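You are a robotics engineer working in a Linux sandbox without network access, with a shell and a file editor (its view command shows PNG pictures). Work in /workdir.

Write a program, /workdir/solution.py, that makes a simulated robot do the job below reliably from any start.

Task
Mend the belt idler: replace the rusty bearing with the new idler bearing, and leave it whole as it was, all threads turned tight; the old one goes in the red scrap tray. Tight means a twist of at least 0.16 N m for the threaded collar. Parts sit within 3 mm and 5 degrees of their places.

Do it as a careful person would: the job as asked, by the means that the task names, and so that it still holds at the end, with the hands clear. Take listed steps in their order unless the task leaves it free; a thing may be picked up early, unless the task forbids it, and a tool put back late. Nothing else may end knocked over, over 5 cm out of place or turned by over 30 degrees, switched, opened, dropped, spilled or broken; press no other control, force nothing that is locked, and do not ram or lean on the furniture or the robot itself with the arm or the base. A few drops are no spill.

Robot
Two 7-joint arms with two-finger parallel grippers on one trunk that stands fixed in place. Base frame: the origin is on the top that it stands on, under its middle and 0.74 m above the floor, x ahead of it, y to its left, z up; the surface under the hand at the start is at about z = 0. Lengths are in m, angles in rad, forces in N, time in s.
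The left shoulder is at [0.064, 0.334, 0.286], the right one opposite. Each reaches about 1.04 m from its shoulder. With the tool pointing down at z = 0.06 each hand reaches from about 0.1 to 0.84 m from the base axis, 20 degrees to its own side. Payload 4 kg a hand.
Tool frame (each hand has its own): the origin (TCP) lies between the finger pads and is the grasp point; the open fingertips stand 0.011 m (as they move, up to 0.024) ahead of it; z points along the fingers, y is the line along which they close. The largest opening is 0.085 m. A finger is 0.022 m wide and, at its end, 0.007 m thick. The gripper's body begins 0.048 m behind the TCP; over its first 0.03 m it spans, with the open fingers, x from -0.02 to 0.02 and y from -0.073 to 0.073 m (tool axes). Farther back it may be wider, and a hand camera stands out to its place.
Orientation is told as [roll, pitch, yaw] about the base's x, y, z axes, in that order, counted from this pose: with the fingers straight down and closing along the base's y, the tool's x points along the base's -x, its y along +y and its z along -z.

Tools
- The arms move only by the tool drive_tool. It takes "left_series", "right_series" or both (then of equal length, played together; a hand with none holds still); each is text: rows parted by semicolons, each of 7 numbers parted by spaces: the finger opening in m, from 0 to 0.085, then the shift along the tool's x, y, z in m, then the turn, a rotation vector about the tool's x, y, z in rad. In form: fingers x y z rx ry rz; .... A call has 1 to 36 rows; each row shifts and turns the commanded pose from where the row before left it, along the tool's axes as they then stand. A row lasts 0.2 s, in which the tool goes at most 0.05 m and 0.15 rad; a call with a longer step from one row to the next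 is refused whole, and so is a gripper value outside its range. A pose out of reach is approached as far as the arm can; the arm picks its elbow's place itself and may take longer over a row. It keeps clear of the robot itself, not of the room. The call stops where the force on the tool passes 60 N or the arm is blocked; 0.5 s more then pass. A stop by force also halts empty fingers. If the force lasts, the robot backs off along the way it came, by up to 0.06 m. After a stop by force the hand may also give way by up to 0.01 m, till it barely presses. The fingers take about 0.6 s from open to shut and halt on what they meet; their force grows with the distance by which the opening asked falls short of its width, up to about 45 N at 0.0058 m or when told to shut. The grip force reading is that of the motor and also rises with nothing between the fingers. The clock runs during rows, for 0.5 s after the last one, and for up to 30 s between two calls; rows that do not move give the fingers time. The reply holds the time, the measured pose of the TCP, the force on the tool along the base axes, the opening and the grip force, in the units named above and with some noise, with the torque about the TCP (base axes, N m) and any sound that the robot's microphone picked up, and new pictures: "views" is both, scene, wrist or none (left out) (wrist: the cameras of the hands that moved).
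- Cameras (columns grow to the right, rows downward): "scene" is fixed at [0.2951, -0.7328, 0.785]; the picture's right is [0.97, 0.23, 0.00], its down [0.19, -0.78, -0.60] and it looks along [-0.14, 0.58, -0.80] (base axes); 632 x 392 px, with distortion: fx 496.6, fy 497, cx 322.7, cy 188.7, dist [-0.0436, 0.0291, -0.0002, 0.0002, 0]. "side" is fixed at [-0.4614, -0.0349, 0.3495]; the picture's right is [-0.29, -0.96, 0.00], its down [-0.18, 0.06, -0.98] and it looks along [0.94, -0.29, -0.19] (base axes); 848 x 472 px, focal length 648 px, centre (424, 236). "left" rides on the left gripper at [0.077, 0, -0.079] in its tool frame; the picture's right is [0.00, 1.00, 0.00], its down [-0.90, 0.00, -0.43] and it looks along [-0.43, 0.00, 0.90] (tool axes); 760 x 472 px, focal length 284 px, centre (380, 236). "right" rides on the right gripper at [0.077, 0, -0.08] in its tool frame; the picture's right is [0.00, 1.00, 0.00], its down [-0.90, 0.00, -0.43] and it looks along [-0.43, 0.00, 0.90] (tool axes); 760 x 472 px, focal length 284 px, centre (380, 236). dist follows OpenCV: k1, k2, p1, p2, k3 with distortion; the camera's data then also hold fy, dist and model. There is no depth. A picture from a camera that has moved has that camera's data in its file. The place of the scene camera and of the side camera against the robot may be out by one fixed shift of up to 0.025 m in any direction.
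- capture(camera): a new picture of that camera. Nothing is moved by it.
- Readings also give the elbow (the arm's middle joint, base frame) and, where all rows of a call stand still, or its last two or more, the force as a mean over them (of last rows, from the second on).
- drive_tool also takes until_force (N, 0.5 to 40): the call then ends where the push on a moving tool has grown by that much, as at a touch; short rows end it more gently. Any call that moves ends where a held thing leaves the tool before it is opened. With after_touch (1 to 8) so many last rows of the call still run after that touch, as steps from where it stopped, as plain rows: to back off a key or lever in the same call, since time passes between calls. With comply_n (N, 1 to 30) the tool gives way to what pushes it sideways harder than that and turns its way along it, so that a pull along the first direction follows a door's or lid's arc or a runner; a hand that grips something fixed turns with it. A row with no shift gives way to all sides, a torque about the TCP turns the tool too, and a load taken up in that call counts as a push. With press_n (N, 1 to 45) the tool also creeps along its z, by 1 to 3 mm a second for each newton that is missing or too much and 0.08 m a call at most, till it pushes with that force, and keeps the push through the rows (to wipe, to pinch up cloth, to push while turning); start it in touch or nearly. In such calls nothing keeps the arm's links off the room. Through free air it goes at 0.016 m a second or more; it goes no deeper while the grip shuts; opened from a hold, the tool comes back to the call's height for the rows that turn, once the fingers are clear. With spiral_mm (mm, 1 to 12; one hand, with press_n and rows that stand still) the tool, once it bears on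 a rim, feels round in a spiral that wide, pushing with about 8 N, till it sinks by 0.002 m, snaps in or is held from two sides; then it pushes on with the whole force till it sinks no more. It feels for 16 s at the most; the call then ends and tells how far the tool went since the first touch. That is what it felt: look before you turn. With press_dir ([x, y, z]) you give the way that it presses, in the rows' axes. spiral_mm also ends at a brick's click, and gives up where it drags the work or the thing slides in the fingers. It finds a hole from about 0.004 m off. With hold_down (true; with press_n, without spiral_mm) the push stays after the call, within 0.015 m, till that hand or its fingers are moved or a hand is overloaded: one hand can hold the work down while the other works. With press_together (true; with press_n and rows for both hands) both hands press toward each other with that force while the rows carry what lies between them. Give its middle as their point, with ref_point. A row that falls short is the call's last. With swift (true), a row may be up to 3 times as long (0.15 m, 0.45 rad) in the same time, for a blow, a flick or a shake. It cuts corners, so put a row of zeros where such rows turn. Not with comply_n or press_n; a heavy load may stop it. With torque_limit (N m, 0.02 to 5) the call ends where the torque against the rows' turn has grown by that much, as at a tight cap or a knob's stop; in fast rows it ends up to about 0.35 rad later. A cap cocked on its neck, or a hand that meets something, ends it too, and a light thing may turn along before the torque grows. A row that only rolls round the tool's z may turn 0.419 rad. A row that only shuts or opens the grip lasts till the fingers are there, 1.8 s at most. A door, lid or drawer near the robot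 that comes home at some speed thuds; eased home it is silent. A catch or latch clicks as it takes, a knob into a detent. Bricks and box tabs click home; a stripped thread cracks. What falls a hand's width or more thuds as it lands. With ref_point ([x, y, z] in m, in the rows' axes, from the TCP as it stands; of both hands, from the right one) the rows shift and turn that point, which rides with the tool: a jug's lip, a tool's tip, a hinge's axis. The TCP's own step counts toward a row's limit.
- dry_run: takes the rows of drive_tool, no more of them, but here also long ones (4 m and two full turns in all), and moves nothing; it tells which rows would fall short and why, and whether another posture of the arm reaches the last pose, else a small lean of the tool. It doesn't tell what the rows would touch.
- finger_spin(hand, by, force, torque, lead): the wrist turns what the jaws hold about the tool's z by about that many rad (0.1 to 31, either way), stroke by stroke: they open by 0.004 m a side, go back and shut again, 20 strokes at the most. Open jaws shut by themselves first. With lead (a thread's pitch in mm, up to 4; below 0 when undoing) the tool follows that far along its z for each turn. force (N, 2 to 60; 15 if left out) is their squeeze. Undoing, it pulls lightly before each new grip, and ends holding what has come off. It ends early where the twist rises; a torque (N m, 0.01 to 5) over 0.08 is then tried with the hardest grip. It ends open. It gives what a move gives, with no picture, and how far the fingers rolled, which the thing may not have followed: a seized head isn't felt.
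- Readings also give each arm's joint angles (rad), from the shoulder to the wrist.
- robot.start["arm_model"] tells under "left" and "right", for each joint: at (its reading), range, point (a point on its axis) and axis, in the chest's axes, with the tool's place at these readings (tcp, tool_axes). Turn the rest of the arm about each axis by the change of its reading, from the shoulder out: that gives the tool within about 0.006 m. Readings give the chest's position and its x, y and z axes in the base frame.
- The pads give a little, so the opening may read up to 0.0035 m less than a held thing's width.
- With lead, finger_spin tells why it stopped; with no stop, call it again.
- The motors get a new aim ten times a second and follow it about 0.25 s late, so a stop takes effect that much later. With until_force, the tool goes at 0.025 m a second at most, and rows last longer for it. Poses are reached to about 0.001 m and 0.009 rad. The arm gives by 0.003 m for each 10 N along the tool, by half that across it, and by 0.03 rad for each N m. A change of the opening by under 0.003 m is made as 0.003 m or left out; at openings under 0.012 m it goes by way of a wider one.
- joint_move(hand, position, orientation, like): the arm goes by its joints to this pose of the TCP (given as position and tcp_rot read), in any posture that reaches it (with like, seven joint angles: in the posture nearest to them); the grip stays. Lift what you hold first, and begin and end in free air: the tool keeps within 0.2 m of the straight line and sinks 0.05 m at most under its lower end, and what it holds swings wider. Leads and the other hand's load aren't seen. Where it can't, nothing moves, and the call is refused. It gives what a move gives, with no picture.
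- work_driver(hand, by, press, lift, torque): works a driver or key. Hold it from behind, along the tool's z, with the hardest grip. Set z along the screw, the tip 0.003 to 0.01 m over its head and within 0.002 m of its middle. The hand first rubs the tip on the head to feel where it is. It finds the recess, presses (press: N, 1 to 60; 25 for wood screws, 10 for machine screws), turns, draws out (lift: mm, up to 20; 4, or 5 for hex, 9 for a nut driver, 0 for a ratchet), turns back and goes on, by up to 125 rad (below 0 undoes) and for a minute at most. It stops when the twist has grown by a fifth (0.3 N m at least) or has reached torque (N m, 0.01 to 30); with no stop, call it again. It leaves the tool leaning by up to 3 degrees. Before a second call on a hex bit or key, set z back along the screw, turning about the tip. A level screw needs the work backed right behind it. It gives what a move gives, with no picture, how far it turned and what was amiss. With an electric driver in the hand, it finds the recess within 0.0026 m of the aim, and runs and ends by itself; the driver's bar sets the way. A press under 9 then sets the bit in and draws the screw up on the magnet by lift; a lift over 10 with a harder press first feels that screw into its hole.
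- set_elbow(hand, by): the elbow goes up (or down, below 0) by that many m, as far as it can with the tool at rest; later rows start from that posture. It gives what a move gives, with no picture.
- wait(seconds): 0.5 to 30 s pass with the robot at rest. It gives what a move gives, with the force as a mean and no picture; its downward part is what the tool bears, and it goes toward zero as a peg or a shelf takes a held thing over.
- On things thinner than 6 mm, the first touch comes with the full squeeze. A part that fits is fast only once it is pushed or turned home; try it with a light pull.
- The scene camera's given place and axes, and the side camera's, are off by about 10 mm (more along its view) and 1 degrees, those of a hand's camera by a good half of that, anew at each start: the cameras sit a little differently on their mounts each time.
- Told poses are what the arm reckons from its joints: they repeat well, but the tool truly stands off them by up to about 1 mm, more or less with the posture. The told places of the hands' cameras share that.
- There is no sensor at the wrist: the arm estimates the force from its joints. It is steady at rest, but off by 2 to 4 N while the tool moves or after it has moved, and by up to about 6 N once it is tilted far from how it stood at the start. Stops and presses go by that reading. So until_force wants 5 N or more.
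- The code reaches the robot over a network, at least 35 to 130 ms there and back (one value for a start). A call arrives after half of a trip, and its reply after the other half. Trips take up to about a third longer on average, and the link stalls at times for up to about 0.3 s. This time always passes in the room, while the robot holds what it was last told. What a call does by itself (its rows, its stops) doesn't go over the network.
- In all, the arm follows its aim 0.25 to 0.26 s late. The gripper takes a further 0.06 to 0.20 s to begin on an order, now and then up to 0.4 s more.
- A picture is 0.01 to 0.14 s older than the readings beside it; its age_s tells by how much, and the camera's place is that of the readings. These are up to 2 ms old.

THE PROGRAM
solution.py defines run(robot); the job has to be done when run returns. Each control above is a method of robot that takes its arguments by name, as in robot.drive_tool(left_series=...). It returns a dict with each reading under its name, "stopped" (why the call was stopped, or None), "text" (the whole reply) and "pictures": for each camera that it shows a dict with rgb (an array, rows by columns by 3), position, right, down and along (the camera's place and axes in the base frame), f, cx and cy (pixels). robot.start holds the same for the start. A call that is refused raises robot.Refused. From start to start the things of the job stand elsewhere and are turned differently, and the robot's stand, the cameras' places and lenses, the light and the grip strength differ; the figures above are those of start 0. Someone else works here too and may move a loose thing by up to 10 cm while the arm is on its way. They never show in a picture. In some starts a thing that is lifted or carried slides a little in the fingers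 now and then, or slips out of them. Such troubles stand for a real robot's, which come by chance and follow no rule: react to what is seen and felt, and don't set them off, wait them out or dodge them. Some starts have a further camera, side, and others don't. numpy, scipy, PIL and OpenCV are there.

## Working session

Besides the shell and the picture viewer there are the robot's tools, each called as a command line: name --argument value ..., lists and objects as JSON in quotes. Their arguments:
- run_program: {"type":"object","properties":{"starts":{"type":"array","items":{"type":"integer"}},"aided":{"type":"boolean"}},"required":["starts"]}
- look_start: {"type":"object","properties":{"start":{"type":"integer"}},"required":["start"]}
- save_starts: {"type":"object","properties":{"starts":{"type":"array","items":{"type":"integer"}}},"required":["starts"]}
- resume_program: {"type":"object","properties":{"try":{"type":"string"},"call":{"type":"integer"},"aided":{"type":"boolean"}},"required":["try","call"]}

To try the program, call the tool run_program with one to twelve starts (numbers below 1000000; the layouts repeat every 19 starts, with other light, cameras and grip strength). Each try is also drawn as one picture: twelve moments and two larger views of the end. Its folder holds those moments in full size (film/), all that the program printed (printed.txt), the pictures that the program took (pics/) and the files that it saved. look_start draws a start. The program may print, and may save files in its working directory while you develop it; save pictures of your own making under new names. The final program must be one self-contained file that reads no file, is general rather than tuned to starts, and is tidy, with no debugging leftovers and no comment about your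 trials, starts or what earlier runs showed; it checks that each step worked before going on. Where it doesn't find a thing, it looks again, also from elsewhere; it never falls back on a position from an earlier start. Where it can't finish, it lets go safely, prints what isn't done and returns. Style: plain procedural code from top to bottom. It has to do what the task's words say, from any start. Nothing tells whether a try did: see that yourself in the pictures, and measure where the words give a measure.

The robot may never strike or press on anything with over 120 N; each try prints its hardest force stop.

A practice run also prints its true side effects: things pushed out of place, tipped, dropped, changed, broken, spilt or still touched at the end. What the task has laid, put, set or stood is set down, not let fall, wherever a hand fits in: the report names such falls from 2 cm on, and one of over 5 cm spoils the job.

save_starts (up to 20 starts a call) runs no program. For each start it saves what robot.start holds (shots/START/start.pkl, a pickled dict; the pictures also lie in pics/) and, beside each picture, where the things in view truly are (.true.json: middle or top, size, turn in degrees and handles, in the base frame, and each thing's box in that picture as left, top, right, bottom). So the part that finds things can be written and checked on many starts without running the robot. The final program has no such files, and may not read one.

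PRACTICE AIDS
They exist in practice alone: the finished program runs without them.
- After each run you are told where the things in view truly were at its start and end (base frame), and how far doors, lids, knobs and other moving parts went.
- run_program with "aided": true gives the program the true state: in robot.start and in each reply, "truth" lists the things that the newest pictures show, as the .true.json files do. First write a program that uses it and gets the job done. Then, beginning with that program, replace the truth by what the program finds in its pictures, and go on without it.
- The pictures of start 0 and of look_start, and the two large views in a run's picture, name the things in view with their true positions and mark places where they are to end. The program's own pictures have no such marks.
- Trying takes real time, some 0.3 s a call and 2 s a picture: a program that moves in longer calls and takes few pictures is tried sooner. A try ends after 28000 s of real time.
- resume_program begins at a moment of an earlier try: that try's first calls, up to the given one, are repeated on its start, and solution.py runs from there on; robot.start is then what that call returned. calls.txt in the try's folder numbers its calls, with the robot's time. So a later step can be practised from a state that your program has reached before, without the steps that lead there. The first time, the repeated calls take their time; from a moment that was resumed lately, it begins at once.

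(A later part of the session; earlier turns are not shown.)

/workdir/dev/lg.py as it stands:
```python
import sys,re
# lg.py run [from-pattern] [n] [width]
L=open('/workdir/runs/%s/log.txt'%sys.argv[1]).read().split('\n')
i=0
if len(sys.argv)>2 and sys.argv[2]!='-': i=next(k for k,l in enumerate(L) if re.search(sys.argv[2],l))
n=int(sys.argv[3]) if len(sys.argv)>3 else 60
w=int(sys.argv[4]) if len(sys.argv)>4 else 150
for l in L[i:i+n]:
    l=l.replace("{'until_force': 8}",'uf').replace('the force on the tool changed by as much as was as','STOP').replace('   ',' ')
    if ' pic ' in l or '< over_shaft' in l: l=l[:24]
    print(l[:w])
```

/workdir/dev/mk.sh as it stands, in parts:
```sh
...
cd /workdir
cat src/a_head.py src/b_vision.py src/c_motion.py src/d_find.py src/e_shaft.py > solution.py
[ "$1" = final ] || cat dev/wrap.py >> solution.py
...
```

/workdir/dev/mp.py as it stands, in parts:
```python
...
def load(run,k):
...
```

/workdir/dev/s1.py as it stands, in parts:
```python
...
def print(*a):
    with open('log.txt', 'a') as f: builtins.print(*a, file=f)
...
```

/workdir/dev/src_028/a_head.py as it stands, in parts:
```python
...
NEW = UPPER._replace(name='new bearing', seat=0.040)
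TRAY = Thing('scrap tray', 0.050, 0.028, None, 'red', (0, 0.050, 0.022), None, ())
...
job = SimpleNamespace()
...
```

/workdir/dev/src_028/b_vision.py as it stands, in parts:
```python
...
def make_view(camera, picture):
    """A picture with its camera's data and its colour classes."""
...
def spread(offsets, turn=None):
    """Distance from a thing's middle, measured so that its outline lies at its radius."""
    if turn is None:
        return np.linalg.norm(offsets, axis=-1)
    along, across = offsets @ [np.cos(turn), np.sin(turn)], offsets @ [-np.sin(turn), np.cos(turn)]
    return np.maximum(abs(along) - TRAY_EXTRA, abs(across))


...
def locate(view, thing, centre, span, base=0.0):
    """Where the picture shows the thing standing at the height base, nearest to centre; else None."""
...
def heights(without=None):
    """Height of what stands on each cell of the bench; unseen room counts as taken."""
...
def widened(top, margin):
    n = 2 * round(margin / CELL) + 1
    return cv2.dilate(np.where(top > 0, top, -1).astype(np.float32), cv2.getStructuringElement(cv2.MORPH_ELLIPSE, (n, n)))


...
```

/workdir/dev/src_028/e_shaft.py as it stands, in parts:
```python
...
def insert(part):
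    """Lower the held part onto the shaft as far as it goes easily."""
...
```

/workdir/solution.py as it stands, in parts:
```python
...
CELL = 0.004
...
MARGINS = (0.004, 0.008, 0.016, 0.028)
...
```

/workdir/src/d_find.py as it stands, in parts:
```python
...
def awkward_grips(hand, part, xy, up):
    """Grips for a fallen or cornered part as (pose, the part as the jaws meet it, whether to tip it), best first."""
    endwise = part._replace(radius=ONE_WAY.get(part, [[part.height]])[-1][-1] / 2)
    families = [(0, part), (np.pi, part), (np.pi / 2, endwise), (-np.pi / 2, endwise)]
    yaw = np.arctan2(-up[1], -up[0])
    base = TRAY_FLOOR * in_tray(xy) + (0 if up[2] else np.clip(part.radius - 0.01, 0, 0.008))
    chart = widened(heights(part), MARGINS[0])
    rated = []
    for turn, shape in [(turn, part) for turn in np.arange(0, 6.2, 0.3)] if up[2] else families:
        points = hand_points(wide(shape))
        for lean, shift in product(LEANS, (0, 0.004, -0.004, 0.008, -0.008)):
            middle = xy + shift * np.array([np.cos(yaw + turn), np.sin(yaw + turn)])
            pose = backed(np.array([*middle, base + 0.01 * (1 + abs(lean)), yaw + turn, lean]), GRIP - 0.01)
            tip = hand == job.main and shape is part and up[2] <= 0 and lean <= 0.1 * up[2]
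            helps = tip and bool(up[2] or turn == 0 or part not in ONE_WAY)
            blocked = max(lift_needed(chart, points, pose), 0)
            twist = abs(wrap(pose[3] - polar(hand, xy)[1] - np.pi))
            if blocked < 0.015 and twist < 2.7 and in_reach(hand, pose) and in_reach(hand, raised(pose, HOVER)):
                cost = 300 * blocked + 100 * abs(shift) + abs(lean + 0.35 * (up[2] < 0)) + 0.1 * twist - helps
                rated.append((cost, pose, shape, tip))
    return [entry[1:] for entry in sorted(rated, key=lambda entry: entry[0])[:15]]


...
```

```bash
cd /workdir; cat dev/t14.py; echo ------; cat dev/t10.py; echo -----; cat dev/mp.py; echo ----; cat dev/wrap.py; ls; ls runs 2>/dev/null | tail -5
```

```text
import sys; sys.path.insert(0,'/workdir/dev')
from mp import *
import mp,glob,re
R={}
for f in sorted(glob.glob('/workdir/runs/02[68]*/views.pkl')+glob.glob('/workdir/runs/027_start6[569]/views.pkl')):
    V=pickle.load(open(f,'rb')); run=f.split('/')[-2]
    k=next(i for i,v in enumerate(V) if v['at'])
    tr=[t for v in V[:k] for t in v['truth'] if t['name']=='scrap tray'][0]; c=np.array(tr['centre'][:2])
    job.mount=V[k]['mount']; job.at={}
    views=[make_view(p['hand'],dict(p,rgb=cv2.imdecode(p['rgb'],1))) for p in V[:k] if p['hand'] in job.mount]
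    out=[]
    for rise in (0.022,0.017,0.012):
        T=mp.TRAY=mp.TRAY._replace(face=(0,0.05,rise))
        S=[(b[0],b[1]-c,b[3]) for v in views for b in blobs(v,T,c,0.06)[:1] if b[0]>0.6 and b[3]>0.25]
        last=np.linalg.norm(S[-1][1]); best=np.linalg.norm(max(S,key=lambda s:s[0])[1]); med=np.linalg.norm(np.median([s[1] for s in S],0))
        R.setdefault(rise,[]).append((last,best,med)); out.append('%2.0f %2.0f %2.0f'%(1e3*last,1e3*best,1e3*med))
    print(run,len(S),' | '.join(out))
for r in R: print(r,np.round(1e3*np.mean(R[r],0),1),np.round(1e3*np.max(R[r],0),1))
------
# offline parking on all layouts
import sys; sys.path.insert(0,'/workdir/dev')
from mp import *
import glob,re
best={}
for f in sorted(glob.glob('/workdir/runs/0[12]*/views.pkl')):
    run=f.split('/')[-2]
    if run[:3] in('023','024','025'): continue
    best[int(run.split('start')[1])%19]=run
ims=[]
for lay in map(int,sys.argv[1:]):
    run=best[lay]
    L=open('/workdir/runs/%s/log.txt'%run).read()
    k=int(re.search(r'> put \w+ cap.*?pic (\d+)',L,re.S).group(1))
    load(run,k); job.at={t:v for t,v in job.at.items() if t in(TRAY,NEW)}
    out=[]
    for part in STACK:
        if part is RUSTY and bench_stances(job.main,part,job.at[TRAY][:2],0): continue
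        for n,xy in enumerate(free_places(part,part is RUSTY)):
            if bench_stances(job.main,part,xy,0): break
        job.at[part]=xy; out.append('%s%s#%d'%(part.name[-4:],np.round(xy,2),n))
    print(lay,run,job.main,*out)
    im=cv2.resize(draw()[60:620,130:870],None,fx=.5,fy=.5,interpolation=cv2.INTER_AREA); cv2.putText(im,str(lay),(5,20),0,0.7,(0,255,255),2); ims.append(im)
while len(ims)%4: ims.append(ims[0]*0)
cv2.imwrite('/workdir/view/map.png',np.vstack([np.hstack(ims[k:k+4]) for k in range(0,len(ims),4)]))
-----
# rebuild the map of a run up to view k
import sys,pickle,cv2,numpy as np
src=''.join(open('/workdir/src/%s.py'%n).read() for n in 'a_head b_vision c_motion d_find e_shaft'.split())
exec(src)
ALL={t.name:t for t in (CAP,COLLAR,UPPER,PULLEY,SPACER,RUSTY,NEW,TRAY)}
def load(run,k):
    V=pickle.load(open('/workdir/runs/%s/views.pkl'%run,'rb'))
    job.mount=V[k]['mount']; job.axis=V[k]['axis']; job.at={ALL[n]:v for n,v in V[k]['at'].items()}
    job.free=np.zeros((len(LEVELS),*GRID.shape[:2]),bool); job.bench=job.free[:1].copy()
    job.views=[]
    for p in V[:k+1]:
        p=dict(p,rgb=cv2.imdecode(p['rgb'],1)); v=make_view(p['hand'],p); carve(v); job.views.append(v)
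    job.main=min(SIDE, key=lambda hand: abs(polar(hand, job.axis)[0] - 0.47))
    return V
def draw(extra=()):
    top=heights(); bench=job.bench[0]
    im=cv2.applyColorMap((np.clip(top/0.28,0,1)**.5*255).astype(np.uint8),cv2.COLORMAP_JET).copy()
    im[top==0]=(90,90,90); im[(top==0)&bench]=(255,255,255)
    im=cv2.resize(im,None,fx=3,fy=3,interpolation=cv2.INTER_NEAREST)
    px=lambda xy: tuple(int(v) for v in (np.round((xy[:2]-GRID[0,0])/CELL*3)+1)[::-1])
    for h in SIDE:
        for r in (0.27,0.69): cv2.circle(im,px(SHOULDER[h]),int(r/CELL*3),(255,0,255) if h=='left' else (0,160,0),1)
    for xy,c in extra: cv2.circle(im,px(xy),4,c,-1)
    return im[::-1,::-1][60:690,200:1100].copy()
if __name__=='__main__':
    load(sys.argv[1],int(sys.argv[2]))
    P=[p for p in free_places(RUSTY,True) if bench_stances(job.main,RUSTY,p,0.0)]
    print(np.round(P,3).tolist())
    cv2.imwrite('/workdir/view/map.png',draw([(p,(0,0,0)) for p in P]))
----


# ================= dev wrapper
import time as _time, pickle as _pickle, traceback as _tb
_T0 = _time.time()
_depth = [0]
_truth = {}
_saved = []
def _log(*a):
    with open('log.txt', 'a') as f: print('  ' * _depth[0] + ' '.join(str(v) for v in a), file=f)
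def _fmt(v):
    if isinstance(v, Thing): return v.name.split()[0 if 'bearing' in v.name else -1]
    if isinstance(v, SimpleNamespace): return 'view'
    if isinstance(v, np.ndarray): return '[' + ' '.join('%.4f' % x for x in v.ravel()[:6]) + ']'
    if isinstance(v, (list, tuple)): return '(' + ','.join(_fmt(x) for x in v[:3]) + (',..%d' % len(v) if len(v) > 3 else '') + ')'
    if isinstance(v, float): return '%.4f' % v
    return str(v)[:40]
def _note(r):
    if 'truth' in r:
        _truth['all'] = r['truth']
def _tr():
    return ' '.join('%s(%s|%s)' % (t['name'].split()[0 if 'bearing' in t['name'] else -1][:3], ' '.join('%.0f' % (1000 * c) for c in t['centre']), t.get('tilt')) for t in _truth.get('all', []) if 'centre' in t and t['name'] != 'leaflet')
class _Robot:
    def __init__(s, r): s.r = r; s.start = r.start; s.Refused = r.Refused; s.n = 0
    def __getattr__(s, name):
        f = getattr(s.r, name)
        def g(**kw):
            r = f(**kw); s.n += 1
            _note(r)
            if name == 'dry_run':
                if 'fall short' in r['text']: _log('#%d dry:' % s.n, r['text'][:130].replace('\n', ' '))
            elif name == 'capture':
                p = dict(r['pictures'][kw['camera']]); p['rgb'] = cv2.imencode('.jpg', p['rgb'], [cv2.IMWRITE_JPEG_QUALITY, 98, cv2.IMWRITE_JPEG_SAMPLING_FACTOR, cv2.IMWRITE_JPEG_SAMPLING_FACTOR_444])[1]
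                _saved.append(dict(p, hand=kw['camera'], truth=r.get('truth'), mount=dict(job.mount), at={k.name: v for k, v in job.at.items()}, axis=job.axis, n=s.n, held=None if kw['camera'] not in SIDE else job.reply[kw['camera'] + '_opening'] * (job.jaws[kw['camera']] == 0)))
                _log('#%d pic %d' % (s.n, len(_saved) - 1), _tr())
            else:
                h = kw.get('hand') or ('left' if 'left_series' in kw else 'right')
                ex = [l for l in r['text'].split('\n') if l.startswith(('heard', 'felt', 'spiral'))]
                opt = {k: v for k, v in kw.items() if 'series' not in k}
                _log('#%d %s t%.0f' % (s.n, h[0], r['clock']), ' '.join('%.1f' % (1000 * v) for v in r[h + '_position']), 'y%.2f l%.2f' % (r[h + '_tcp_rot'][2], r[h + '_tcp_rot'][1]), 'w%.1f' % (np.pi - SIDE[h] * r[h + '_joint angles'][6]), 'F', ' '.join('%.0f' % v for v in r[h + '_wrist_force']), 'T%.2f' % r[h + '_wrist_torque'][2], 'o%.1f/%.0f' % (1000 * r[h + '_opening'], r[h + '_gripper_force']), opt or '', (r['stopped'] or '').split('): ')[-1][:(300 if 'spiral_mm' in kw else 50)], ex or '', (r['text'][-300:].replace('\n', ' ') if 'spiral_mm' in kw else ''))
            return r
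        return g
def _trace(name):
    f = globals()[name]
    def g(*a, **k):
        _log('>', name, *[_fmt(v) for v in a], *['%s=%s' % (n, _fmt(v)) for n, v in k.items()]); _depth[0] += 1
        try: r = f(*a, **k)
        finally: _depth[0] -= 1
        _log('<', name, _fmt(r), _tr() if name in ('take', 'put', 'probe', 'insert', 'tighten', 'over_shaft', 'mount') else '')
        return r
    globals()[name] = g
for _n in 'survey calibrate search hover pick take put park fetch scrap over_shaft probe unscrew tighten remove insert mount make_way let_go find pose_of shift_out'.split():
    if _n in globals(): _trace(_n)
_run = run
def run(robot):
    try:
        _run(_Robot(robot))
    except Exception:
        _log(_tb.format_exc()); print(_tb.format_exc()[-600:])
    _log('real', _time.time() - _T0, 'clock', job.reply['clock'])
    _pickle.dump(_saved, open('views.pkl', 'wb'))
__pycache__
dev
pics
runs
shots
solution.py
src
start0
view
028_start64
028_start76
028_start77
028_start78
028_start79
```

```bash
cd /workdir; cat > dev/t15.py <<'EOF'
import sys; sys.path.insert(0,'/workdir/dev')
from mp import *
import mp,glob,re,time
R=[]
for f in sorted(glob.glob('/workdir/runs/02[678]*/views.pkl')):
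    V=pickle.load(open(f,'rb')); run=f.split('/')[-2]
    k=next(i for i,v in enumerate(V) if v['at'])
    job.mount=V[k]['mount']; job.at={}; job.axis=V[k]['axis']
    views=[make_view(p['hand'],dict(p,rgb=cv2.imdecode(p['rgb'],1))) for p in V[:k]][-16:]
    out=[]
    for thing,name in ((TRAY,'scrap tray'),(NEW,'new')):
        tr=[t for v in V[:k] for t in v['truth'] if name in t['name'] and (thing is TRAY or t['centre'][2]<0.03)]
        if not tr: out+= [np.nan]*3; continue
        c=np.array(tr[-1]['centre'][:2])
        t0=time.time()
        S=[a for a in (locate(v,thing,job.axis,0.45) for v in views) if a is not None]
        if not S: out+=[np.nan]*3; continue
        med=lambda S:min(S,key=lambda a:sum(spread(a[:2]-b[:2]) for b in S))
        out+=[1e3*spread(x[:2]-c) for x in (S[-1],med(S[-5:]),med(S))]
    print(run,np.round(out,1),'%.1f'%(time.time()-t0)); R.append(out)
print(np.nanmean(R,0),np.nanmax(R,0))
EOF
time python3 dev/t15.py
```

```text
026_start11 [10.8  6.6  6.6  nan  nan  nan] 2.5
026_start14 [6.5 6.5 6.5 nan nan nan] 2.5
026_start15 [14.8  2.4  2.4  nan  nan  nan] 2.4
026_start18 [1.6 1.6 2.  nan nan nan] 2.4
026_start3 [3.4 3.4 3.4 nan nan nan] 2.5
026_start4 [2.6 2.6 2.6 nan nan nan] 2.5
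026_start5 [ 6.7 12.6 12.6  nan  nan  nan] 2.5
026_start51 [13.4  7.2  7.2  nan  nan  nan] 2.5
027_start51 [13.3  7.   2.   nan  nan  nan] 2.5
027_start61 [2.5 2.5 2.5 nan nan nan] 2.5
027_start62 [12.7 10.3 10.3  nan  nan  nan] 2.5
027_start63 [ 1.  1.  1. nan nan nan] 2.4
027_start64 [ 4.  4.  4. nan nan nan] 2.4
027_start65 [ 4.9 16.2  4.9  nan  nan  nan] 2.4
027_start66 [3.6 0.8 0.8 nan nan nan] 2.4
027_start69 [3.  3.3 3.3 nan nan nan] 2.4
027_start73 [2.9 2.9 2.9 nan nan nan] 2.4
027_start76 [4.4 4.4 4.4 nan nan nan] 2.5
027_start77 [2.2 2.2 2.2 nan nan nan] 2.5
027_start78 [6.4 6.4 6.4 nan nan nan] 2.5
028_start61 [2.4 3.3 3.3 nan nan nan] 2.5
028_start62 [12.6 14.4 14.4  nan  nan  nan] 2.5
028_start63 [1.1 1.1 1.1 nan nan nan] 2.5
028_start64 [4.1 3.2 3.2 nan nan nan] 2.5
028_start76 [7.  7.  4.4 nan nan nan] 2.5
028_start77 [2.2 2.2 2.2 nan nan nan] 2.4
028_start78 [6.4 6.4 6.4 nan nan nan] 2.4
028_start79 [2.3 2.3 2.3 nan nan nan] 2.5
[5.6706003  5.13600775 4.47043472        nan        nan        nan] [14.75291804 16.23918869 14.35135552         nan         nan         nan]/workdir/dev/t15.py:21: RuntimeWarning: Mean of empty slice
  print(np.nanmean(R,0),np.nanmax(R,0))
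/workdir/dev/t15.py:21: RuntimeWarning: All-NaN axis encountered
  print(np.nanmean(R,0),np.nanmax(R,0))

real	1m15.278s
user	1m15.080s
sys	0m0.380s
```

```bash
cd /workdir; time python3 dev/t10.py 4 5 14; python3 dev/lg.py 028_start62 '^> |^< |shift_out|park' 80 170
```

```text
4 028_start61 left  cap[ 0.32 -0.3 ]#0 llar[ 0.31 -0.23]#0 lley[ 0.27 -0.16]#0 acer[ 0.27 -0.3 ]#0 ring[ 0.21 -0.06]#0
5 028_start62 left  cap[ 0.32 -0.29]#0 llar[ 0.28 -0.31]#0 lley[ 0.3  -0.23]#0 acer[ 0.37 -0.27]#1 ring[ 0.1  -0.12]#40
14 026_start14 left  cap[ 0.32 -0.28]#0 llar[ 0.29 -0.25]#0 lley[ 0.26 -0.14]#0 acer[ 0.28 -0.31]#0 ring[ 0.21 -0.06]#0
> survey
  #2 l t4 260.8 150.3 359.8 y0.45 l0.00 w1.2 F 1 -1 1 T0.31 o85.2/0  
  #3 l t4 261.1 148.9 359.7 y0.45 l0.00 w1.2 F 1 -0 1 T0.19 o85.2/0  
  #4 pic 0 idl(188 -327 
  #6 r t9 260.9 -150.6 360.0 y1.95 l0.00 w1.1 F 1 -2 0 T-0.29 o85.2/0  
  #7 r t10 261.4 -148.1 360.1 y1.96 l0.00 w1.1 F -0 -2 -1 T-0.24 o85.2/0  
  #8 pic 1 idl(188 -327 
  #10 l t14 261.3 149.3 360.0 y2.39 l0.00 w3.1 F 0 -1 2 T0.10 o85.2/0  
  #11 l t15 261.3 149.4 360.1 y2.39 l0.00 w3.1 F 0 -1 2 T0.11 o85.2/0  
  #12 pic 2 idl(188 -327
  #14 r t19 261.4 -150.6 360.3 y-2.39 l-0.00 w3.0 F -0 -0 -0 T-0.10 o85.2/0  
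  #15 r t20 261.0 -149.1 360.0 y-2.39 l-0.00 w3.0 F -1 -0 0 T-0.18 o85.2/0  
  #16 pic 3 idl(188 -327
< survey [0.2280 -0.2603] 
> make_way right
  #18 r t25 193.4 -559.9 357.5 y2.09 l0.00 w2.5 F 2 -1 -0 T-0.20 o85.2/0  
  #19 r t28 194.4 -559.8 358.1 y2.09 l0.00 w3.0 F 0 -2 -1 T-0.09 o85.2/0 {'hand': 'right', 'by': 0.2} 
  #20 r t28 193.3 -560.2 360.2 y2.09 l0.00 w3.0 F -0 -2 -0 T-0.20 o85.2/0  
< make_way None 
> calibrate left cap [0.2280 -0.2603] 0.1030
  #22 l t32 229.2 -260.6 298.0 y1.84 l0.00 w3.2 F 0 -1 2 T0.19 o85.2/0  
  #23 l t33 228.7 -260.9 298.9 y1.84 l0.00 w3.2 F 0 -1 1 T0.27 o85.2/0  
  #24 pic 4 idl(188 -327
  #26 l t37 218.1 -255.4 267.6 y-2.90 l0.00 w4.7 F 1 -1 2 T0.30 o85.2/0  
  #27 l t38 218.2 -255.4 267.5 y-2.90 l0.00 w4.7 F 1 -1 2 T0.31 o85.2/0  
  #28 pic 5 idl(188 -327
  #30 l t41 225.7 -255.5 166.0 y-2.08 l0.00 w5.4 F 0 -1 2 T0.12 o85.2/0  
  #31 l t41 225.6 -255.4 165.2 y-2.09 l0.00 w5.4 F 0 -0 2 T0.22 o85.2/0  
  #32 pic 6 idl(188 -327
  #34 l t45 225.7 -254.9 164.8 y2.62 l-0.00 w4.0 F 2 -1 2 T0.22 o85.2/0  
  #35 l t46 225.7 -255.0 164.9 y2.63 l-0.00 w4.0 F 1 -1 2 T0.22 o85.2/0  
  #36 pic 7 idl(188 -327
  #38 l t50 225.8 -255.2 165.2 y1.06 l-0.00 w2.6 F 0 -0 1 T0.17 o85.2/0  
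  #39 l t51 226.4 -255.1 165.4 y1.05 l0.00 w2.6 F 0 -1 1 T0.16 o85.2/0  
  #40 pic 8 idl(188 -327
  #42 l t54 226.2 -255.6 164.6 y-0.51 l0.00 w1.2 F 0 -1 0 T0.11 o85.2/0  
  #43 l t55 227.3 -255.2 164.8 y-0.51 l0.00 w1.2 F -0 -0 1 T0.10 o85.2/0  
  #44 pic 9 idl(188 -327
  #46 l t58 226.3 -255.2 238.7 y0.27 l-0.00 w1.8 F -0 -1 0 T0.16 o85.2/0  
  #47 l t59 227.4 -254.5 237.3 y0.27 l-0.00 w1.8 F -0 -1 2 T0.27 o85.2/0  
  #48 pic 10 idl(188 -32
< calibrate [0.2267 -0.2550] 
> make_way right
  #50 r t62 43.0 -593.0 359.9 y1.49 l0.00 w2.8 F 1 -2 0 T-0.24 o85.2/0  
  #51 r t63 43.5 -593.0 359.8 y1.49 l0.00 w2.8 F -1 -1 0 T-0.21 o85.2/0  
< make_way None 
> remove cap
  > probe cap
  > over_shaft cap 0.0000
  #53 l t68 226.1 -255.4 155.0 y1.84 l-0.01 w3.3 F 0 -1 1 T0.30 o0.0/26  
  #54 l t68 227.2 -255.1 155.2 y1.84 l0.00 w3.3 F -0 -1 1 T0.24 o0.0/26  
  < over_shaft True idl(
  #55 l t70 227.0 -255.0 142.1 y1.84 l0.00 w3.3 F 2 1 3 T0.28 o0.0/22 uf STOP  
  #56 l t72 227.1 -254.9 142.1 y1.84 l0.00 w3.3 F 0 -0 2 T-0.07 o0.0/22 uf STOP  
  < probe 0.1026 idl(188 -327 8|0) pul(226 -255 64|0) idl(226 -255 80|0) col(226 -255 95|0) cap(226 -255 111|0) tra(389 -488 14|0)
  #57 l t73 227.1 -255.0 145.2 y1.84 l0.00 w3.3 F 0 -1 1 T0.11 o0.0/25  
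  #58 l t74 227.2 -255.1 145.3 y1.84 l0.00 w3.3 F -0 -1 1 T0.10 o32.8/0  
  #59 l t76 226.2 -255.3 128.6 y1.84 l0.00 w3.3 F -0 -0 2 T0.19 o32.8/0 uf 
  #60 l t77 226.7 -255.1 128.7 y1.84 l0.00 w3.3 F 1 -0 2 T0.09 o16.8/32  
  #61 l t79 225.5 -255.1 155.1 y1.84 l0.00 w3.3 F 0 -1 -0 T0.14 o16.8/32 ['heard: pop'] 
  > park left cap
  > put left cap [0.3160 -0.2960] 0.0000
  > hover left cap [0.3160 -0.2960] 0.0000 cap
    #63 l t81 316.5 -295.8 65.4 y2.17 l-0.00 w3.5 F 1 -0 2 T0.28 o16.8/32  
    #64 l t82 316.2 -295.4 66.6 y2.18 l-0.00 w3.5 F 1 -0 1 T0.01 o16.8/31  
  < hover [0.3160 -0.2960 0.0262 2.1763 0.0000] 
  #65 pic 11 idl(188 -32
  #66 l t85 316.2 -296.4 25.8 y2.17 l0.00 w3.5 F 1 -2 2 T-0.03 o16.8/32 uf STOP  
  #67 l t86 316.3 -296.3 25.8 y2.18 l0.00 w3.5 F 0 -1 2 T0.10 o16.8/32 uf STOP  
  #68 l t88 316.4 -296.3 25.7 y2.18 l0.00 w3.5 F 0 -2 1 T0.10 o32.8/0  
  #69 l t89 315.8 -295.4 66.5 y2.18 l0.00 w3.5 F -1 -0 -0 T0.14 o32.8/0  
  < put True idl(188 -327 8|0) pul(226 -255 64|0) idl(226 -255 80|0) col(226 -255 95|0) cap(316 -296 8|0) tra(389 -488 14|0)
  < park True 
< remove None 
> remove collar
  > probe collar
  > over_shaft collar 0.0180
  #71 l t91 227.0 -255.9 155.0 y1.84 l0.00 w3.3 F 0 0 1 T0.18 o17.9/0  
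  #72 l t92 226.6 -254.8 154.7 y1.84 l-0.00 w3.3 F -0 -1 1 T0.27 o17.9/0  
  < over_shaft True idl(
real	0m8.597s
user	0m12.424s
sys	0m0.829s
```

View /workdir/view/map.png

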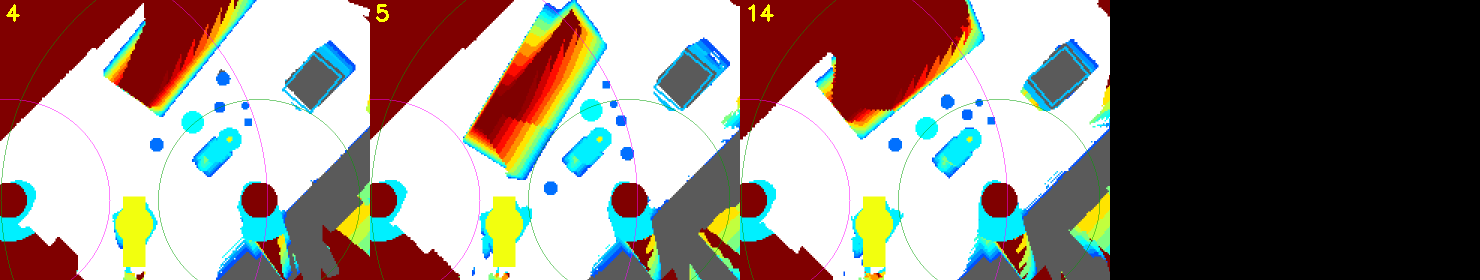

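```bash
cd /workdir; grep -nE '^ *[<>] (scrap|shift_out|park|put|take|search|find|pick|remove rusty|calibrate)' runs/028_start62/log.txt | awk -F: '$1>0' | cut -c1-110 | sed -n '/remove rusty/,$p' | grep -v 'take\|pick' | head -60
```

```text
245:> remove rusty
265:  > park left rusty
266:    > put left rusty [0.3827 -0.4770] 0.0000
269:    < put False idl(188 -327 8|0) bea(271 -304 8|0) pul(372 -272 16|0) idl(371 -273 32|0) col(303 -230 7|0
270:    > put left rusty [0.3827 -0.4770] 0.0000
273:    < put False idl(188 -327 8|0) bea(271 -304 8|0) pul(372 -272 16|0) idl(371 -273 32|0) col(303 -230 7|0
274:    > put left rusty [0.4400 -0.3600] 0.0000
277:    < put False idl(188 -327 8|0) bea(271 -304 8|0) pul(372 -272 16|0) idl(371 -273 32|0) col(303 -230 7|0
278:    > put left rusty [0.3520 -0.3480] 0.0000
281:    < put False idl(188 -327 8|0) bea(271 -304 8|0) pul(372 -272 16|0) idl(371 -273 32|0) col(303 -230 7|0
282:    > put left rusty [0.4000 -0.3520] 0.0000
285:    < put False idl(188 -327 8|0) bea(271 -304 8|0) pul(372 -272 16|0) idl(371 -273 32|0) col(303 -230 7|0
286:    > put left rusty [0.4760 -0.3960] 0.0000
289:    < put False idl(188 -327 8|0) bea(271 -304 8|0) pul(372 -272 16|0) idl(371 -273 32|0) col(303 -230 7|0
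290:    > put left rusty [0.5000 -0.3680] 0.0000
293:    < put False idl(188 -327 8|0) bea(271 -304 8|0) pul(372 -272 16|0) idl(371 -273 32|0) col(303 -230 7|0
294:    > put left rusty [0.2640 -0.5320] 0.0000
297:    < put False idl(188 -327 8|0) bea(271 -304 8|0) pul(372 -272 16|0) idl(371 -273 32|0) col(303 -230 7|0
298:    > put left rusty [0.4640 -0.3400] 0.0000
301:    < put False idl(188 -327 8|0) bea(271 -304 8|0) pul(372 -272 16|0) idl(371 -273 32|0) col(303 -230 7|0
302:    > put left rusty [0.2640 -0.1920] 0.0000
312:    < put True idl(188 -327 8|0) bea(271 -304 8|0) pul(372 -272 16|0) idl(371 -273 32|0) col(303 -230 7|0)
313:  < park True 
593:> scrap
594:  > search rusty [0.2640 -0.1920]
595:    > find rusty [0.2640 -0.1920]
599:    < find ([0.2646 -0.1910],[0.0000 0.0000 1.0000]) 
600:  < search None 
605:  > shift_out rusty [0.2646 -0.1910] [0.0000 0.0000 1.0000]
614:    > park left rusty 0.2000
615:      > put left rusty [0.3827 -0.4770] 0.2000
618:      < put False idl(226 -255 48|0) pul(226 -255 64|0) idl(226 -255 80|0) col(226 -255 95|0) cap(226 -255
619:      > put left rusty [0.3827 -0.4770] 0.2000
622:      < put False idl(226 -255 48|0) pul(226 -255 64|0) idl(226 -255 80|0) col(226 -255 95|0) cap(226 -255
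623:      > put left rusty [0.3400 -0.2840] 0.2000
633:      < put True idl(226 -255 48|0) pul(226 -255 64|0) idl(226 -255 80|0) col(226 -255 95|0) cap(226 -255 
634:    < park True 
635:  < shift_out [0.0026 0.0031 1.0000] 
636:  > search rusty [0.3427 -0.2823]
637:    > find rusty [0.3427 -0.2823]
641:    < find ([0.3455 -0.2792],[0.0000 0.0000 1.0000]) 
642:  < search None 
648:    > calibrate right rusty [0.3455 -0.2792] 0.0000
672:    < calibrate [0.3451 -0.2788] 
685:  > park right rusty 0.0000
686:    > put right rusty [0.3827 -0.4770] 0.0000
696:    < put True idl(226 -255 48|0) pul(226 -255 64|0) idl(226 -255 80|0) col(226 -255 95|0) cap(226 -255 11
697:  < park True 
698:  > search rusty [0.3829 -0.4775]
699:    > find rusty [0.3829 -0.4775]
703:    < find ([0.3814 -0.4760],[0.0000 0.0000 1.0000]) 
704:  < search None 
705:< scrap None 
```

```bash
cd /workdir; python3 - <<'EOF'
import re
p='src/d_find.py'; s=open(p).read()
old="""    chart = widened(heights(part), MARGINS[0])
    rated = []
    for turn, shape in"""
new="""    chart = widened(heights(part), MARGINS[0])
    may_tip = hand == job.main and up[2] <= 0
    rated = []
    for turn, shape in"""
assert old in s; s=s.replace(old,new)
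old="tip = hand == job.main and shape is part and up[2] <= 0 and lean <= 0.1 * up[2]"
new="tip = may_tip and shape is part and (lean < 0 if up[2] else lean <= 0)"
assert old in s; s=s.replace(old,new)
open(p,'w').write(s.rstrip('\n')+'\n\n\n')
p='src/b_vision.py'; s=open(p).read()
old="""    n = 2 * round(margin / CELL) + 1
    return cv2.dilate(np.where(top > 0, top, -1).astype(np.float32), cv2.getStructuringElement(cv2.MORPH_ELLIPSE, (n, n)))
"""
new="""    disc = cv2.getStructuringElement(cv2.MORPH_ELLIPSE, (2 * round(margin / CELL) + 1,) * 2)
    return cv2.dilate(np.where(top > 0, top, -1).astype(np.float32), disc)
"""
assert old in s; s=s.replace(old,new)
open(p,'w').write(s.rstrip('\n')+'\n\n\n')
for n in ('a_head','c_motion'):
    p='src/%s.py'%n; s=open(p).read(); open(p,'w').write(s.rstrip('\n')+'\n\n\n')
EOF
dev/mk.sh final; awk 'length>120{print FILENAME": "FNR": "length}' solution.py; python3 -m pycodestyle --max-line-length=120 solution.py 2>&1 | head; python3 - <<'EOF'
import ast,re
s=open('/workdir/solution.py').read(); t=ast.parse(s)
names=[n.name for n in t.body if isinstance(n,(ast.FunctionDef,ast.ClassDef))]+[x.id for n in t.body if isinstance(n,ast.Assign) for x in n.targets if isinstance(x,ast.Name)]
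used=[n.id for n in ast.walk(t) if isinstance(n,ast.Name) and isinstance(n.ctx,ast.Load)]
print('unused',[n for n in names if n not in used])
print(sorted(set(re.findall(r'job\.(\w+)',s))))
print(re.findall(r'\n\n\n\n+',s))
EOF
grep -n -B3 '^# -----' solution.py | cut -c1-90 | head -60
```

```text
1120 solution.py
python3.13: No module named pycodestyle
unused ['run']
['active', 'at', 'axis', 'bench', 'free', 'jaws', 'main', 'misses', 'mount', 'reply', 'robot', 'seat', 'stance', 'views']
[]
62-    """The job cannot go on."""
63-
64-
65:# ---------------------------------------------------------------- pictures
--
239-    return x[:6], x[6:], abs(misses(x)).max()
240-
241-
242:# ---------------------------------------------------------------- the map of the benc
--
329-    return np.max(lookup(chart, placed[:, :2]) - placed[:, 2])
330-
331-
332:# ---------------------------------------------------------------- parts that have fal
--
391-    return middle[:2], up, score / area
392-
393-
394:# ---------------------------------------------------------------- moving
--
584-        job.active = hand
585-
586-
587:# ---------------------------------------------------------------- finding things
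--
695-    raise Stuck(f'the {thing.name} cannot be stood up')
696-
697-
698:# ---------------------------------------------------------------- parts on the bench
--
902-    raise Stuck('the rusty bearing cannot be brought to the tray')
903-
904-
905:# ---------------------------------------------------------------- parts on the shaft
--
1060-    raise Stuck(f'the {part.name} does not go home')
1061-
1062-
1063:# ---------------------------------------------------------------- the job
```

run_program --starts '[100,101,102,103,104,105,106,107,108,109]' --aided false

```text
start 100: the program ran to its end; ended at 711 s after 463 calls; force stops 0; side effects: none; picture: runs/029_start100/film.png
truly, at the start (base frame, m): idler bearing middle [0.188, -0.327, 0.008], turned 77.0 degrees; idler pulley middle [0.226, -0.255, 0.064], turned -45.0 degrees; idler bearing middle [0.226, -0.255, 0.08], turned -45.0 degrees; threaded collar middle [0.226, -0.255, 0.095], turned -45.0 degrees; grease cap middle [0.226, -0.255, 0.111], turned -45.0 degrees; red scrap tray top [0.389, -0.488, 0.004], turned -45.0 degrees; leaflet middle [0.349, -0.082, 0.133], turned -32.0 degrees; scrap tray middle [0.389, -0.488, 0.014], turned -45.0 degrees
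truly, at the end (base frame, m): idler bearing middle [0.226, -0.255, 0.048], turned -21.0 degrees; idler pulley middle [0.226, -0.255, 0.064], turned -41.0 degrees; idler bearing middle [0.226, -0.255, 0.08], turned -77.0 degrees; threaded collar middle [0.226, -0.255, 0.095], turned -111.0 degrees; grease cap middle [0.226, -0.255, 0.111], turned -82.0 degrees; rusty bearing middle [0.396, -0.491, 0.012], turned 40.0 degrees; red scrap tray top [0.389, -0.488, 0.004], turned -45.0 degrees; scrap tray middle [0.389, -0.488, 0.014], turned -45.0 degrees; leaflet middle [0.349, -0.082, 0.133], turned -32.0 degrees

start 101: the program ran to its end; ended at 619 s after 390 calls; force stops 0; side effects: none; picture: runs/029_start101/film.png
truly, at the start (base frame, m): idler bearing middle [0.116, -0.11, 0.008], turned -86.0 degrees; idler pulley middle [0.18, -0.04, 0.064], turned -90.0 degrees; idler bearing middle [0.18, -0.04, 0.08], turned -90.0 degrees; threaded collar middle [0.18, -0.04, 0.095], turned -90.0 degrees; grease cap middle [0.18, -0.04, 0.111], turned -90.0 degrees; rusty bearing middle [0.18, -0.04, 0.048], turned -90.0 degrees; red scrap tray top [0.298, -0.088, 0.004], turned 134.0 degrees; leaflet middle [0.504, -0.013, 0.133], turned -91.0 degrees; scrap tray middle [0.298, -0.088, 0.014], turned 134.0 degrees
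truly, at the end (base frame, m): idler bearing middle [0.18, -0.04, 0.048], turned -83.0 degrees; idler pulley middle [0.18, -0.04, 0.064], turned -81.0 degrees; idler bearing middle [0.18, -0.04, 0.08], turned -72.0 degrees; threaded collar middle [0.18, -0.04, 0.095], turned -153.0 degrees; grease cap middle [0.18, -0.04, 0.111], turned -90.0 degrees; rusty bearing middle [0.297, -0.089, 0.012], turned -124.0 degrees; red scrap tray top [0.298, -0.088, 0.004], turned 135.0 degrees; scrap tray middle [0.298, -0.088, 0.014], turned 135.0 degrees; leaflet middle [0.504, -0.013, 0.133], turned -91.0 degrees

start 102: the program ran to its end; ended at 731 s after 443 calls; force stops 0; side effects: none; picture: runs/029_start102/film.png
truly, at the start (base frame, m): idler bearing middle [0.467, -0.32, 0.008], turned -111.0 degrees; idler pulley middle [0.226, -0.255, 0.064], turned -45.0 degrees; idler bearing middle [0.226, -0.255, 0.08], turned -45.0 degrees; threaded collar middle [0.226, -0.255, 0.095], turned -45.0 degrees; grease cap middle [0.226, -0.255, 0.111], turned -45.0 degrees; rusty bearing middle [0.226, -0.255, 0.048], turned -45.0 degrees; red scrap tray top [0.287, -0.392, 0.004], turned 138.0 degrees; leaflet middle [0.385, -0.029, 0.133], turned -34.0 degrees; scrap tray middle [0.287, -0.392, 0.014], turned 138.0 degrees
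truly, at the end (base frame, m): idler bearing middle [0.226, -0.255, 0.048], turned -156.0 degrees; idler pulley middle [0.226, -0.255, 0.064], turned -42.0 degrees; idler bearing middle [0.227, -0.255, 0.08], turned -24.0 degrees; threaded collar middle [0.226, -0.255, 0.095], turned -109.0 degrees; grease cap middle [0.226, -0.255, 0.111], turned -44.0 degrees; rusty bearing middle [0.289, -0.394, 0.012], turned -155.0 degrees; red scrap tray top [0.287, -0.392, 0.004], turned 138.0 degrees; scrap tray middle [0.287, -0.392, 0.014], turned 138.0 degrees; leaflet middle [0.385, -0.029, 0.133], turned -34.0 degrees

start 103: the program ran to its end; ended at 651 s after 402 calls; force stops 0; side effects: none; picture: runs/029_start103/film.png
truly, at the start (base frame, m): idler bearing middle [0.279, 0.104, 0.008], turned 141.0 degrees; idler pulley middle [0.18, 0.06, 0.064], turned -90.0 degrees; idler bearing middle [0.18, 0.06, 0.08], turned -90.0 degrees; threaded collar middle [0.18, 0.06, 0.095], turned -90.0 degrees; grease cap middle [0.18, 0.06, 0.111], turned -90.0 degrees; red scrap tray top [0.245, -0.136, 0.004], turned 20.0 degrees; leaflet middle [0.484, 0.135, 0.133], turned -92.0 degrees; scrap tray middle [0.245, -0.136, 0.014], turned 20.0 degrees
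truly, at the end (base frame, m): idler bearing middle [0.18, 0.06, 0.048], turned 151.0 degrees; idler pulley middle [0.18, 0.06, 0.064], turned -91.0 degrees; idler bearing middle [0.18, 0.06, 0.08], turned -26.0 degrees; threaded collar middle [0.18, 0.06, 0.095], turned -180.0 degrees; grease cap middle [0.18, 0.06, 0.111], turned -99.0 degrees; rusty bearing middle [0.239, -0.131, 0.012], turned -82.0 degrees; red scrap tray top [0.245, -0.136, 0.004], turned 20.0 degrees; scrap tray middle [0.245, -0.136, 0.014], turned 20.0 degrees; leaflet middle [0.484, 0.135, 0.133], turned -92.0 degrees

start 104: the program ran to its end; ended at 643 s after 407 calls; force stops 0; side effects: none; picture: runs/029_start104/film.png
truly, at the start (base frame, m): idler bearing middle [0.087, -0.049, 0.008], turned -62.0 degrees; idler pulley middle [0.18, 0.06, 0.064], turned -90.0 degrees; idler bearing middle [0.18, 0.06, 0.08], turned -90.0 degrees; threaded collar middle [0.18, 0.06, 0.095], turned -90.0 degrees; grease cap middle [0.18, 0.06, 0.111], turned -90.0 degrees; red scrap tray top [0.308, -0.088, 0.004], turned -17.0 degrees; leaflet middle [0.505, 0.041, 0.133], turned -92.0 degrees; scrap tray middle [0.308, -0.088, 0.014], turned -17.0 degrees
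truly, at the end (base frame, m): idler bearing middle [0.18, 0.06, 0.048], turned -8.0 degrees; idler pulley middle [0.18, 0.06, 0.064], turned -90.0 degrees; idler bearing middle [0.18, 0.06, 0.08], turned -51.0 degrees; threaded collar middle [0.18, 0.06, 0.095], turned -163.0 degrees; grease cap middle [0.18, 0.06, 0.111], turned -89.0 degrees; rusty bearing middle [0.31, -0.084, 0.012], turned -73.0 degrees; red scrap tray top [0.308, -0.088, 0.004], turned -17.0 degrees; scrap tray middle [0.308, -0.088, 0.014], turned -17.0 degrees; leaflet middle [0.505, 0.041, 0.133], turned -92.0 degrees

start 105: the program ran to its end; ended at 705 s after 455 calls; force stops 0; side effects: none; picture: runs/029_start105/film.png
truly, at the start (base frame, m): idler bearing middle [0.328, 0.054, 0.008], turned 138.0 degrees; idler pulley middle [0.18, 0.06, 0.064], turned -90.0 degrees; idler bearing middle [0.18, 0.06, 0.08], turned -90.0 degrees; threaded collar middle [0.18, 0.06, 0.095], turned -90.0 degrees; grease cap middle [0.18, 0.06, 0.111], turned -90.0 degrees; red scrap tray top [0.316, -0.126, 0.004], turned -86.0 degrees; leaflet middle [0.501, -0.013, 0.133], turned -88.0 degrees; scrap tray middle [0.316, -0.126, 0.014], turned -86.0 degrees
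truly, at the end (base frame, m): idler bearing middle [0.18, 0.06, 0.048], turned -140.0 degrees; idler pulley middle [0.18, 0.06, 0.064], turned -95.0 degrees; idler bearing middle [0.18, 0.06, 0.08], turned -37.0 degrees; threaded collar middle [0.18, 0.06, 0.095], turned -156.0 degrees; grease cap middle [0.18, 0.06, 0.111], turned -92.0 degrees; rusty bearing middle [0.313, -0.113, 0.012], turned -10.0 degrees; red scrap tray top [0.316, -0.126, 0.004], turned -86.0 degrees; scrap tray middle [0.316, -0.126, 0.014], turned -86.0 degrees; leaflet middle [0.501, -0.013, 0.133], turned -88.0 degrees

start 106: the program ran to its end; ended at 674 s after 420 calls; force stops 0; side effects: none; picture: runs/029_start106/film.png
truly, at the start (base frame, m): idler bearing middle [0.306, -0.261, 0.008], turned 138.0 degrees; idler pulley middle [0.226, -0.255, 0.064], turned -45.0 degrees; idler bearing middle [0.226, -0.255, 0.08], turned -45.0 degrees; threaded collar middle [0.226, -0.255, 0.095], turned -45.0 degrees; grease cap middle [0.226, -0.255, 0.111], turned -45.0 degrees; red scrap tray top [0.365, -0.424, 0.004], turned 24.0 degrees; leaflet middle [0.397, -0.034, 0.133], turned -55.0 degrees; scrap tray middle [0.365, -0.424, 0.014], turned 24.0 degrees
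truly, at the end (base frame, m): idler bearing middle [0.226, -0.255, 0.048], turned -174.0 degrees; idler pulley middle [0.226, -0.255, 0.064], turned -41.0 degrees; idler bearing middle [0.226, -0.255, 0.08], turned -55.0 degrees; threaded collar middle [0.226, -0.255, 0.095], turned -108.0 degrees; grease cap middle [0.226, -0.255, 0.111], turned -45.0 degrees; rusty bearing middle [0.368, -0.434, 0.012], turned 120.0 degrees; red scrap tray top [0.365, -0.424, 0.004], turned 24.0 degrees; scrap tray middle [0.365, -0.424, 0.014], turned 24.0 degrees; leaflet middle [0.397, -0.034, 0.133], turned -55.0 degrees

start 107: the program ran to its end; ended at 622 s after 394 calls; force stops 0; side effects: none; picture: runs/029_start107/film.png
truly, at the start (base frame, m): idler bearing middle [0.108, -0.093, 0.008], turned -114.0 degrees; idler pulley middle [0.18, -0.04, 0.064], turned -90.0 degrees; idler bearing middle [0.18, -0.04, 0.08], turned -90.0 degrees; threaded collar middle [0.18, -0.04, 0.095], turned -90.0 degrees; grease cap middle [0.18, -0.04, 0.111], turned -90.0 degrees; red scrap tray top [0.3, -0.082, 0.004], turned 55.0 degrees; leaflet middle [0.509, -0.069, 0.133], turned -89.0 degrees; scrap tray middle [0.3, -0.082, 0.014], turned 55.0 degrees
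truly, at the end (base frame, m): idler pulley middle [0.18, -0.04, 0.064], turned -84.0 degrees; idler bearing middle [0.18, -0.04, 0.08], turned -34.0 degrees; threaded collar middle [0.18, -0.04, 0.095], turned -154.0 degrees; grease cap middle [0.18, -0.04, 0.111], turned -91.0 degrees; rusty bearing middle [0.297, -0.079, 0.012], turned -74.0 degrees; red scrap tray top [0.3, -0.082, 0.004], turned 55.0 degrees; scrap tray middle [0.3, -0.082, 0.014], turned 55.0 degrees; leaflet middle [0.509, -0.069, 0.133], turned -89.0 degrees

start 108: the program ran to its end; ended at 672 s after 427 calls; force stops 0; side effects: none; picture: runs/029_start108/film.png
truly, at the start (base frame, m): idler bearing middle [0.212, 0.03, 0.008], turned 80.0 degrees; idler pulley middle [0.18, 0.06, 0.064], turned -90.0 degrees; idler bearing middle [0.18, 0.06, 0.08], turned -90.0 degrees; threaded collar middle [0.18, 0.06, 0.095], turned -90.0 degrees; grease cap middle [0.18, 0.06, 0.111], turned -90.0 degrees; red scrap tray top [0.305, -0.131, 0.004], turned 100.0 degrees; leaflet middle [0.494, 0.049, 0.133], turned -92.0 degrees; scrap tray middle [0.305, -0.131, 0.014], turned 100.0 degrees
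truly, at the end (base frame, m): idler bearing middle [0.18, 0.06, 0.048], turned 17.0 degrees; idler pulley middle [0.18, 0.06, 0.064], turned -28.0 degrees; idler bearing middle [0.18, 0.06, 0.08], turned 23.0 degrees; threaded collar middle [0.18, 0.06, 0.095], turned 106.0 degrees; grease cap middle [0.18, 0.06, 0.111], turned -91.0 degrees; rusty bearing middle [0.303, -0.121, 0.012], turned 4.0 degrees; red scrap tray top [0.305, -0.131, 0.004], turned 100.0 degrees; scrap tray middle [0.305, -0.131, 0.014], turned 100.0 degrees; leaflet middle [0.494, 0.049, 0.133], turned -92.0 degrees

start 109: the program ran to its end; ended at 810 s after 515 calls; force stops 0; side effects: none; picture: runs/029_start109/film.png
truly, at the start (base frame, m): idler bearing middle [0.326, -0.195, 0.008], turned -5.0 degrees; idler pulley middle [0.226, -0.255, 0.064], turned -45.0 degrees; idler bearing middle [0.226, -0.255, 0.08], turned -45.0 degrees; threaded collar middle [0.226, -0.255, 0.095], turned -45.0 degrees; grease cap middle [0.226, -0.255, 0.111], turned -45.0 degrees; red scrap tray top [0.389, -0.488, 0.004], turned -45.0 degrees; leaflet middle [0.436, -0.07, 0.133], turned -51.0 degrees; scrap tray middle [0.389, -0.488, 0.014], turned -45.0 degrees
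truly, at the end (base frame, m): idler bearing middle [0.227, -0.255, 0.048], turned 23.0 degrees; idler pulley middle [0.226, -0.255, 0.064], turned -44.0 degrees; idler bearing middle [0.226, -0.255, 0.08], turned -1.0 degrees; threaded collar middle [0.226, -0.255, 0.095], turned 159.0 degrees; grease cap middle [0.226, -0.255, 0.111], turned -44.0 degrees; rusty bearing middle [0.382, -0.478, 0.012], turned 113.0 degrees; red scrap tray top [0.389, -0.488, 0.004], turned -45.0 degrees; scrap tray middle [0.389, -0.488, 0.014], turned -45.0 degrees; leaflet middle [0.436, -0.07, 0.133], turned -51.0 degrees
```

```bash
cd /workdir; ls runs/029_start107 runs/029_start107/film; cat runs/029_start10?/printed.txt; grep -n 'torque_limit' runs/029_start108/calls.txt | cut -c1-200 | tail -3; tail -5 runs/029_start108/calls.txt | cut -c1-400
```

```text
runs/029_start107:
calls.txt
film
film.png
pics
printed.txt
solution.py

runs/029_start107/film:
00_0s.png
01_23s.png
02_52s.png
03_89s.png
04_113s.png
05_147s.png
06_188s.png
07_234s.png
08_293s.png
09_409s.png
10_508s.png
11_622s.png
423 669.2 s drive_tool
424 670.0 s drive_tool
425 670.1 s capture
426 671.2 s drive_tool
427 672.2 s drive_tool
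```

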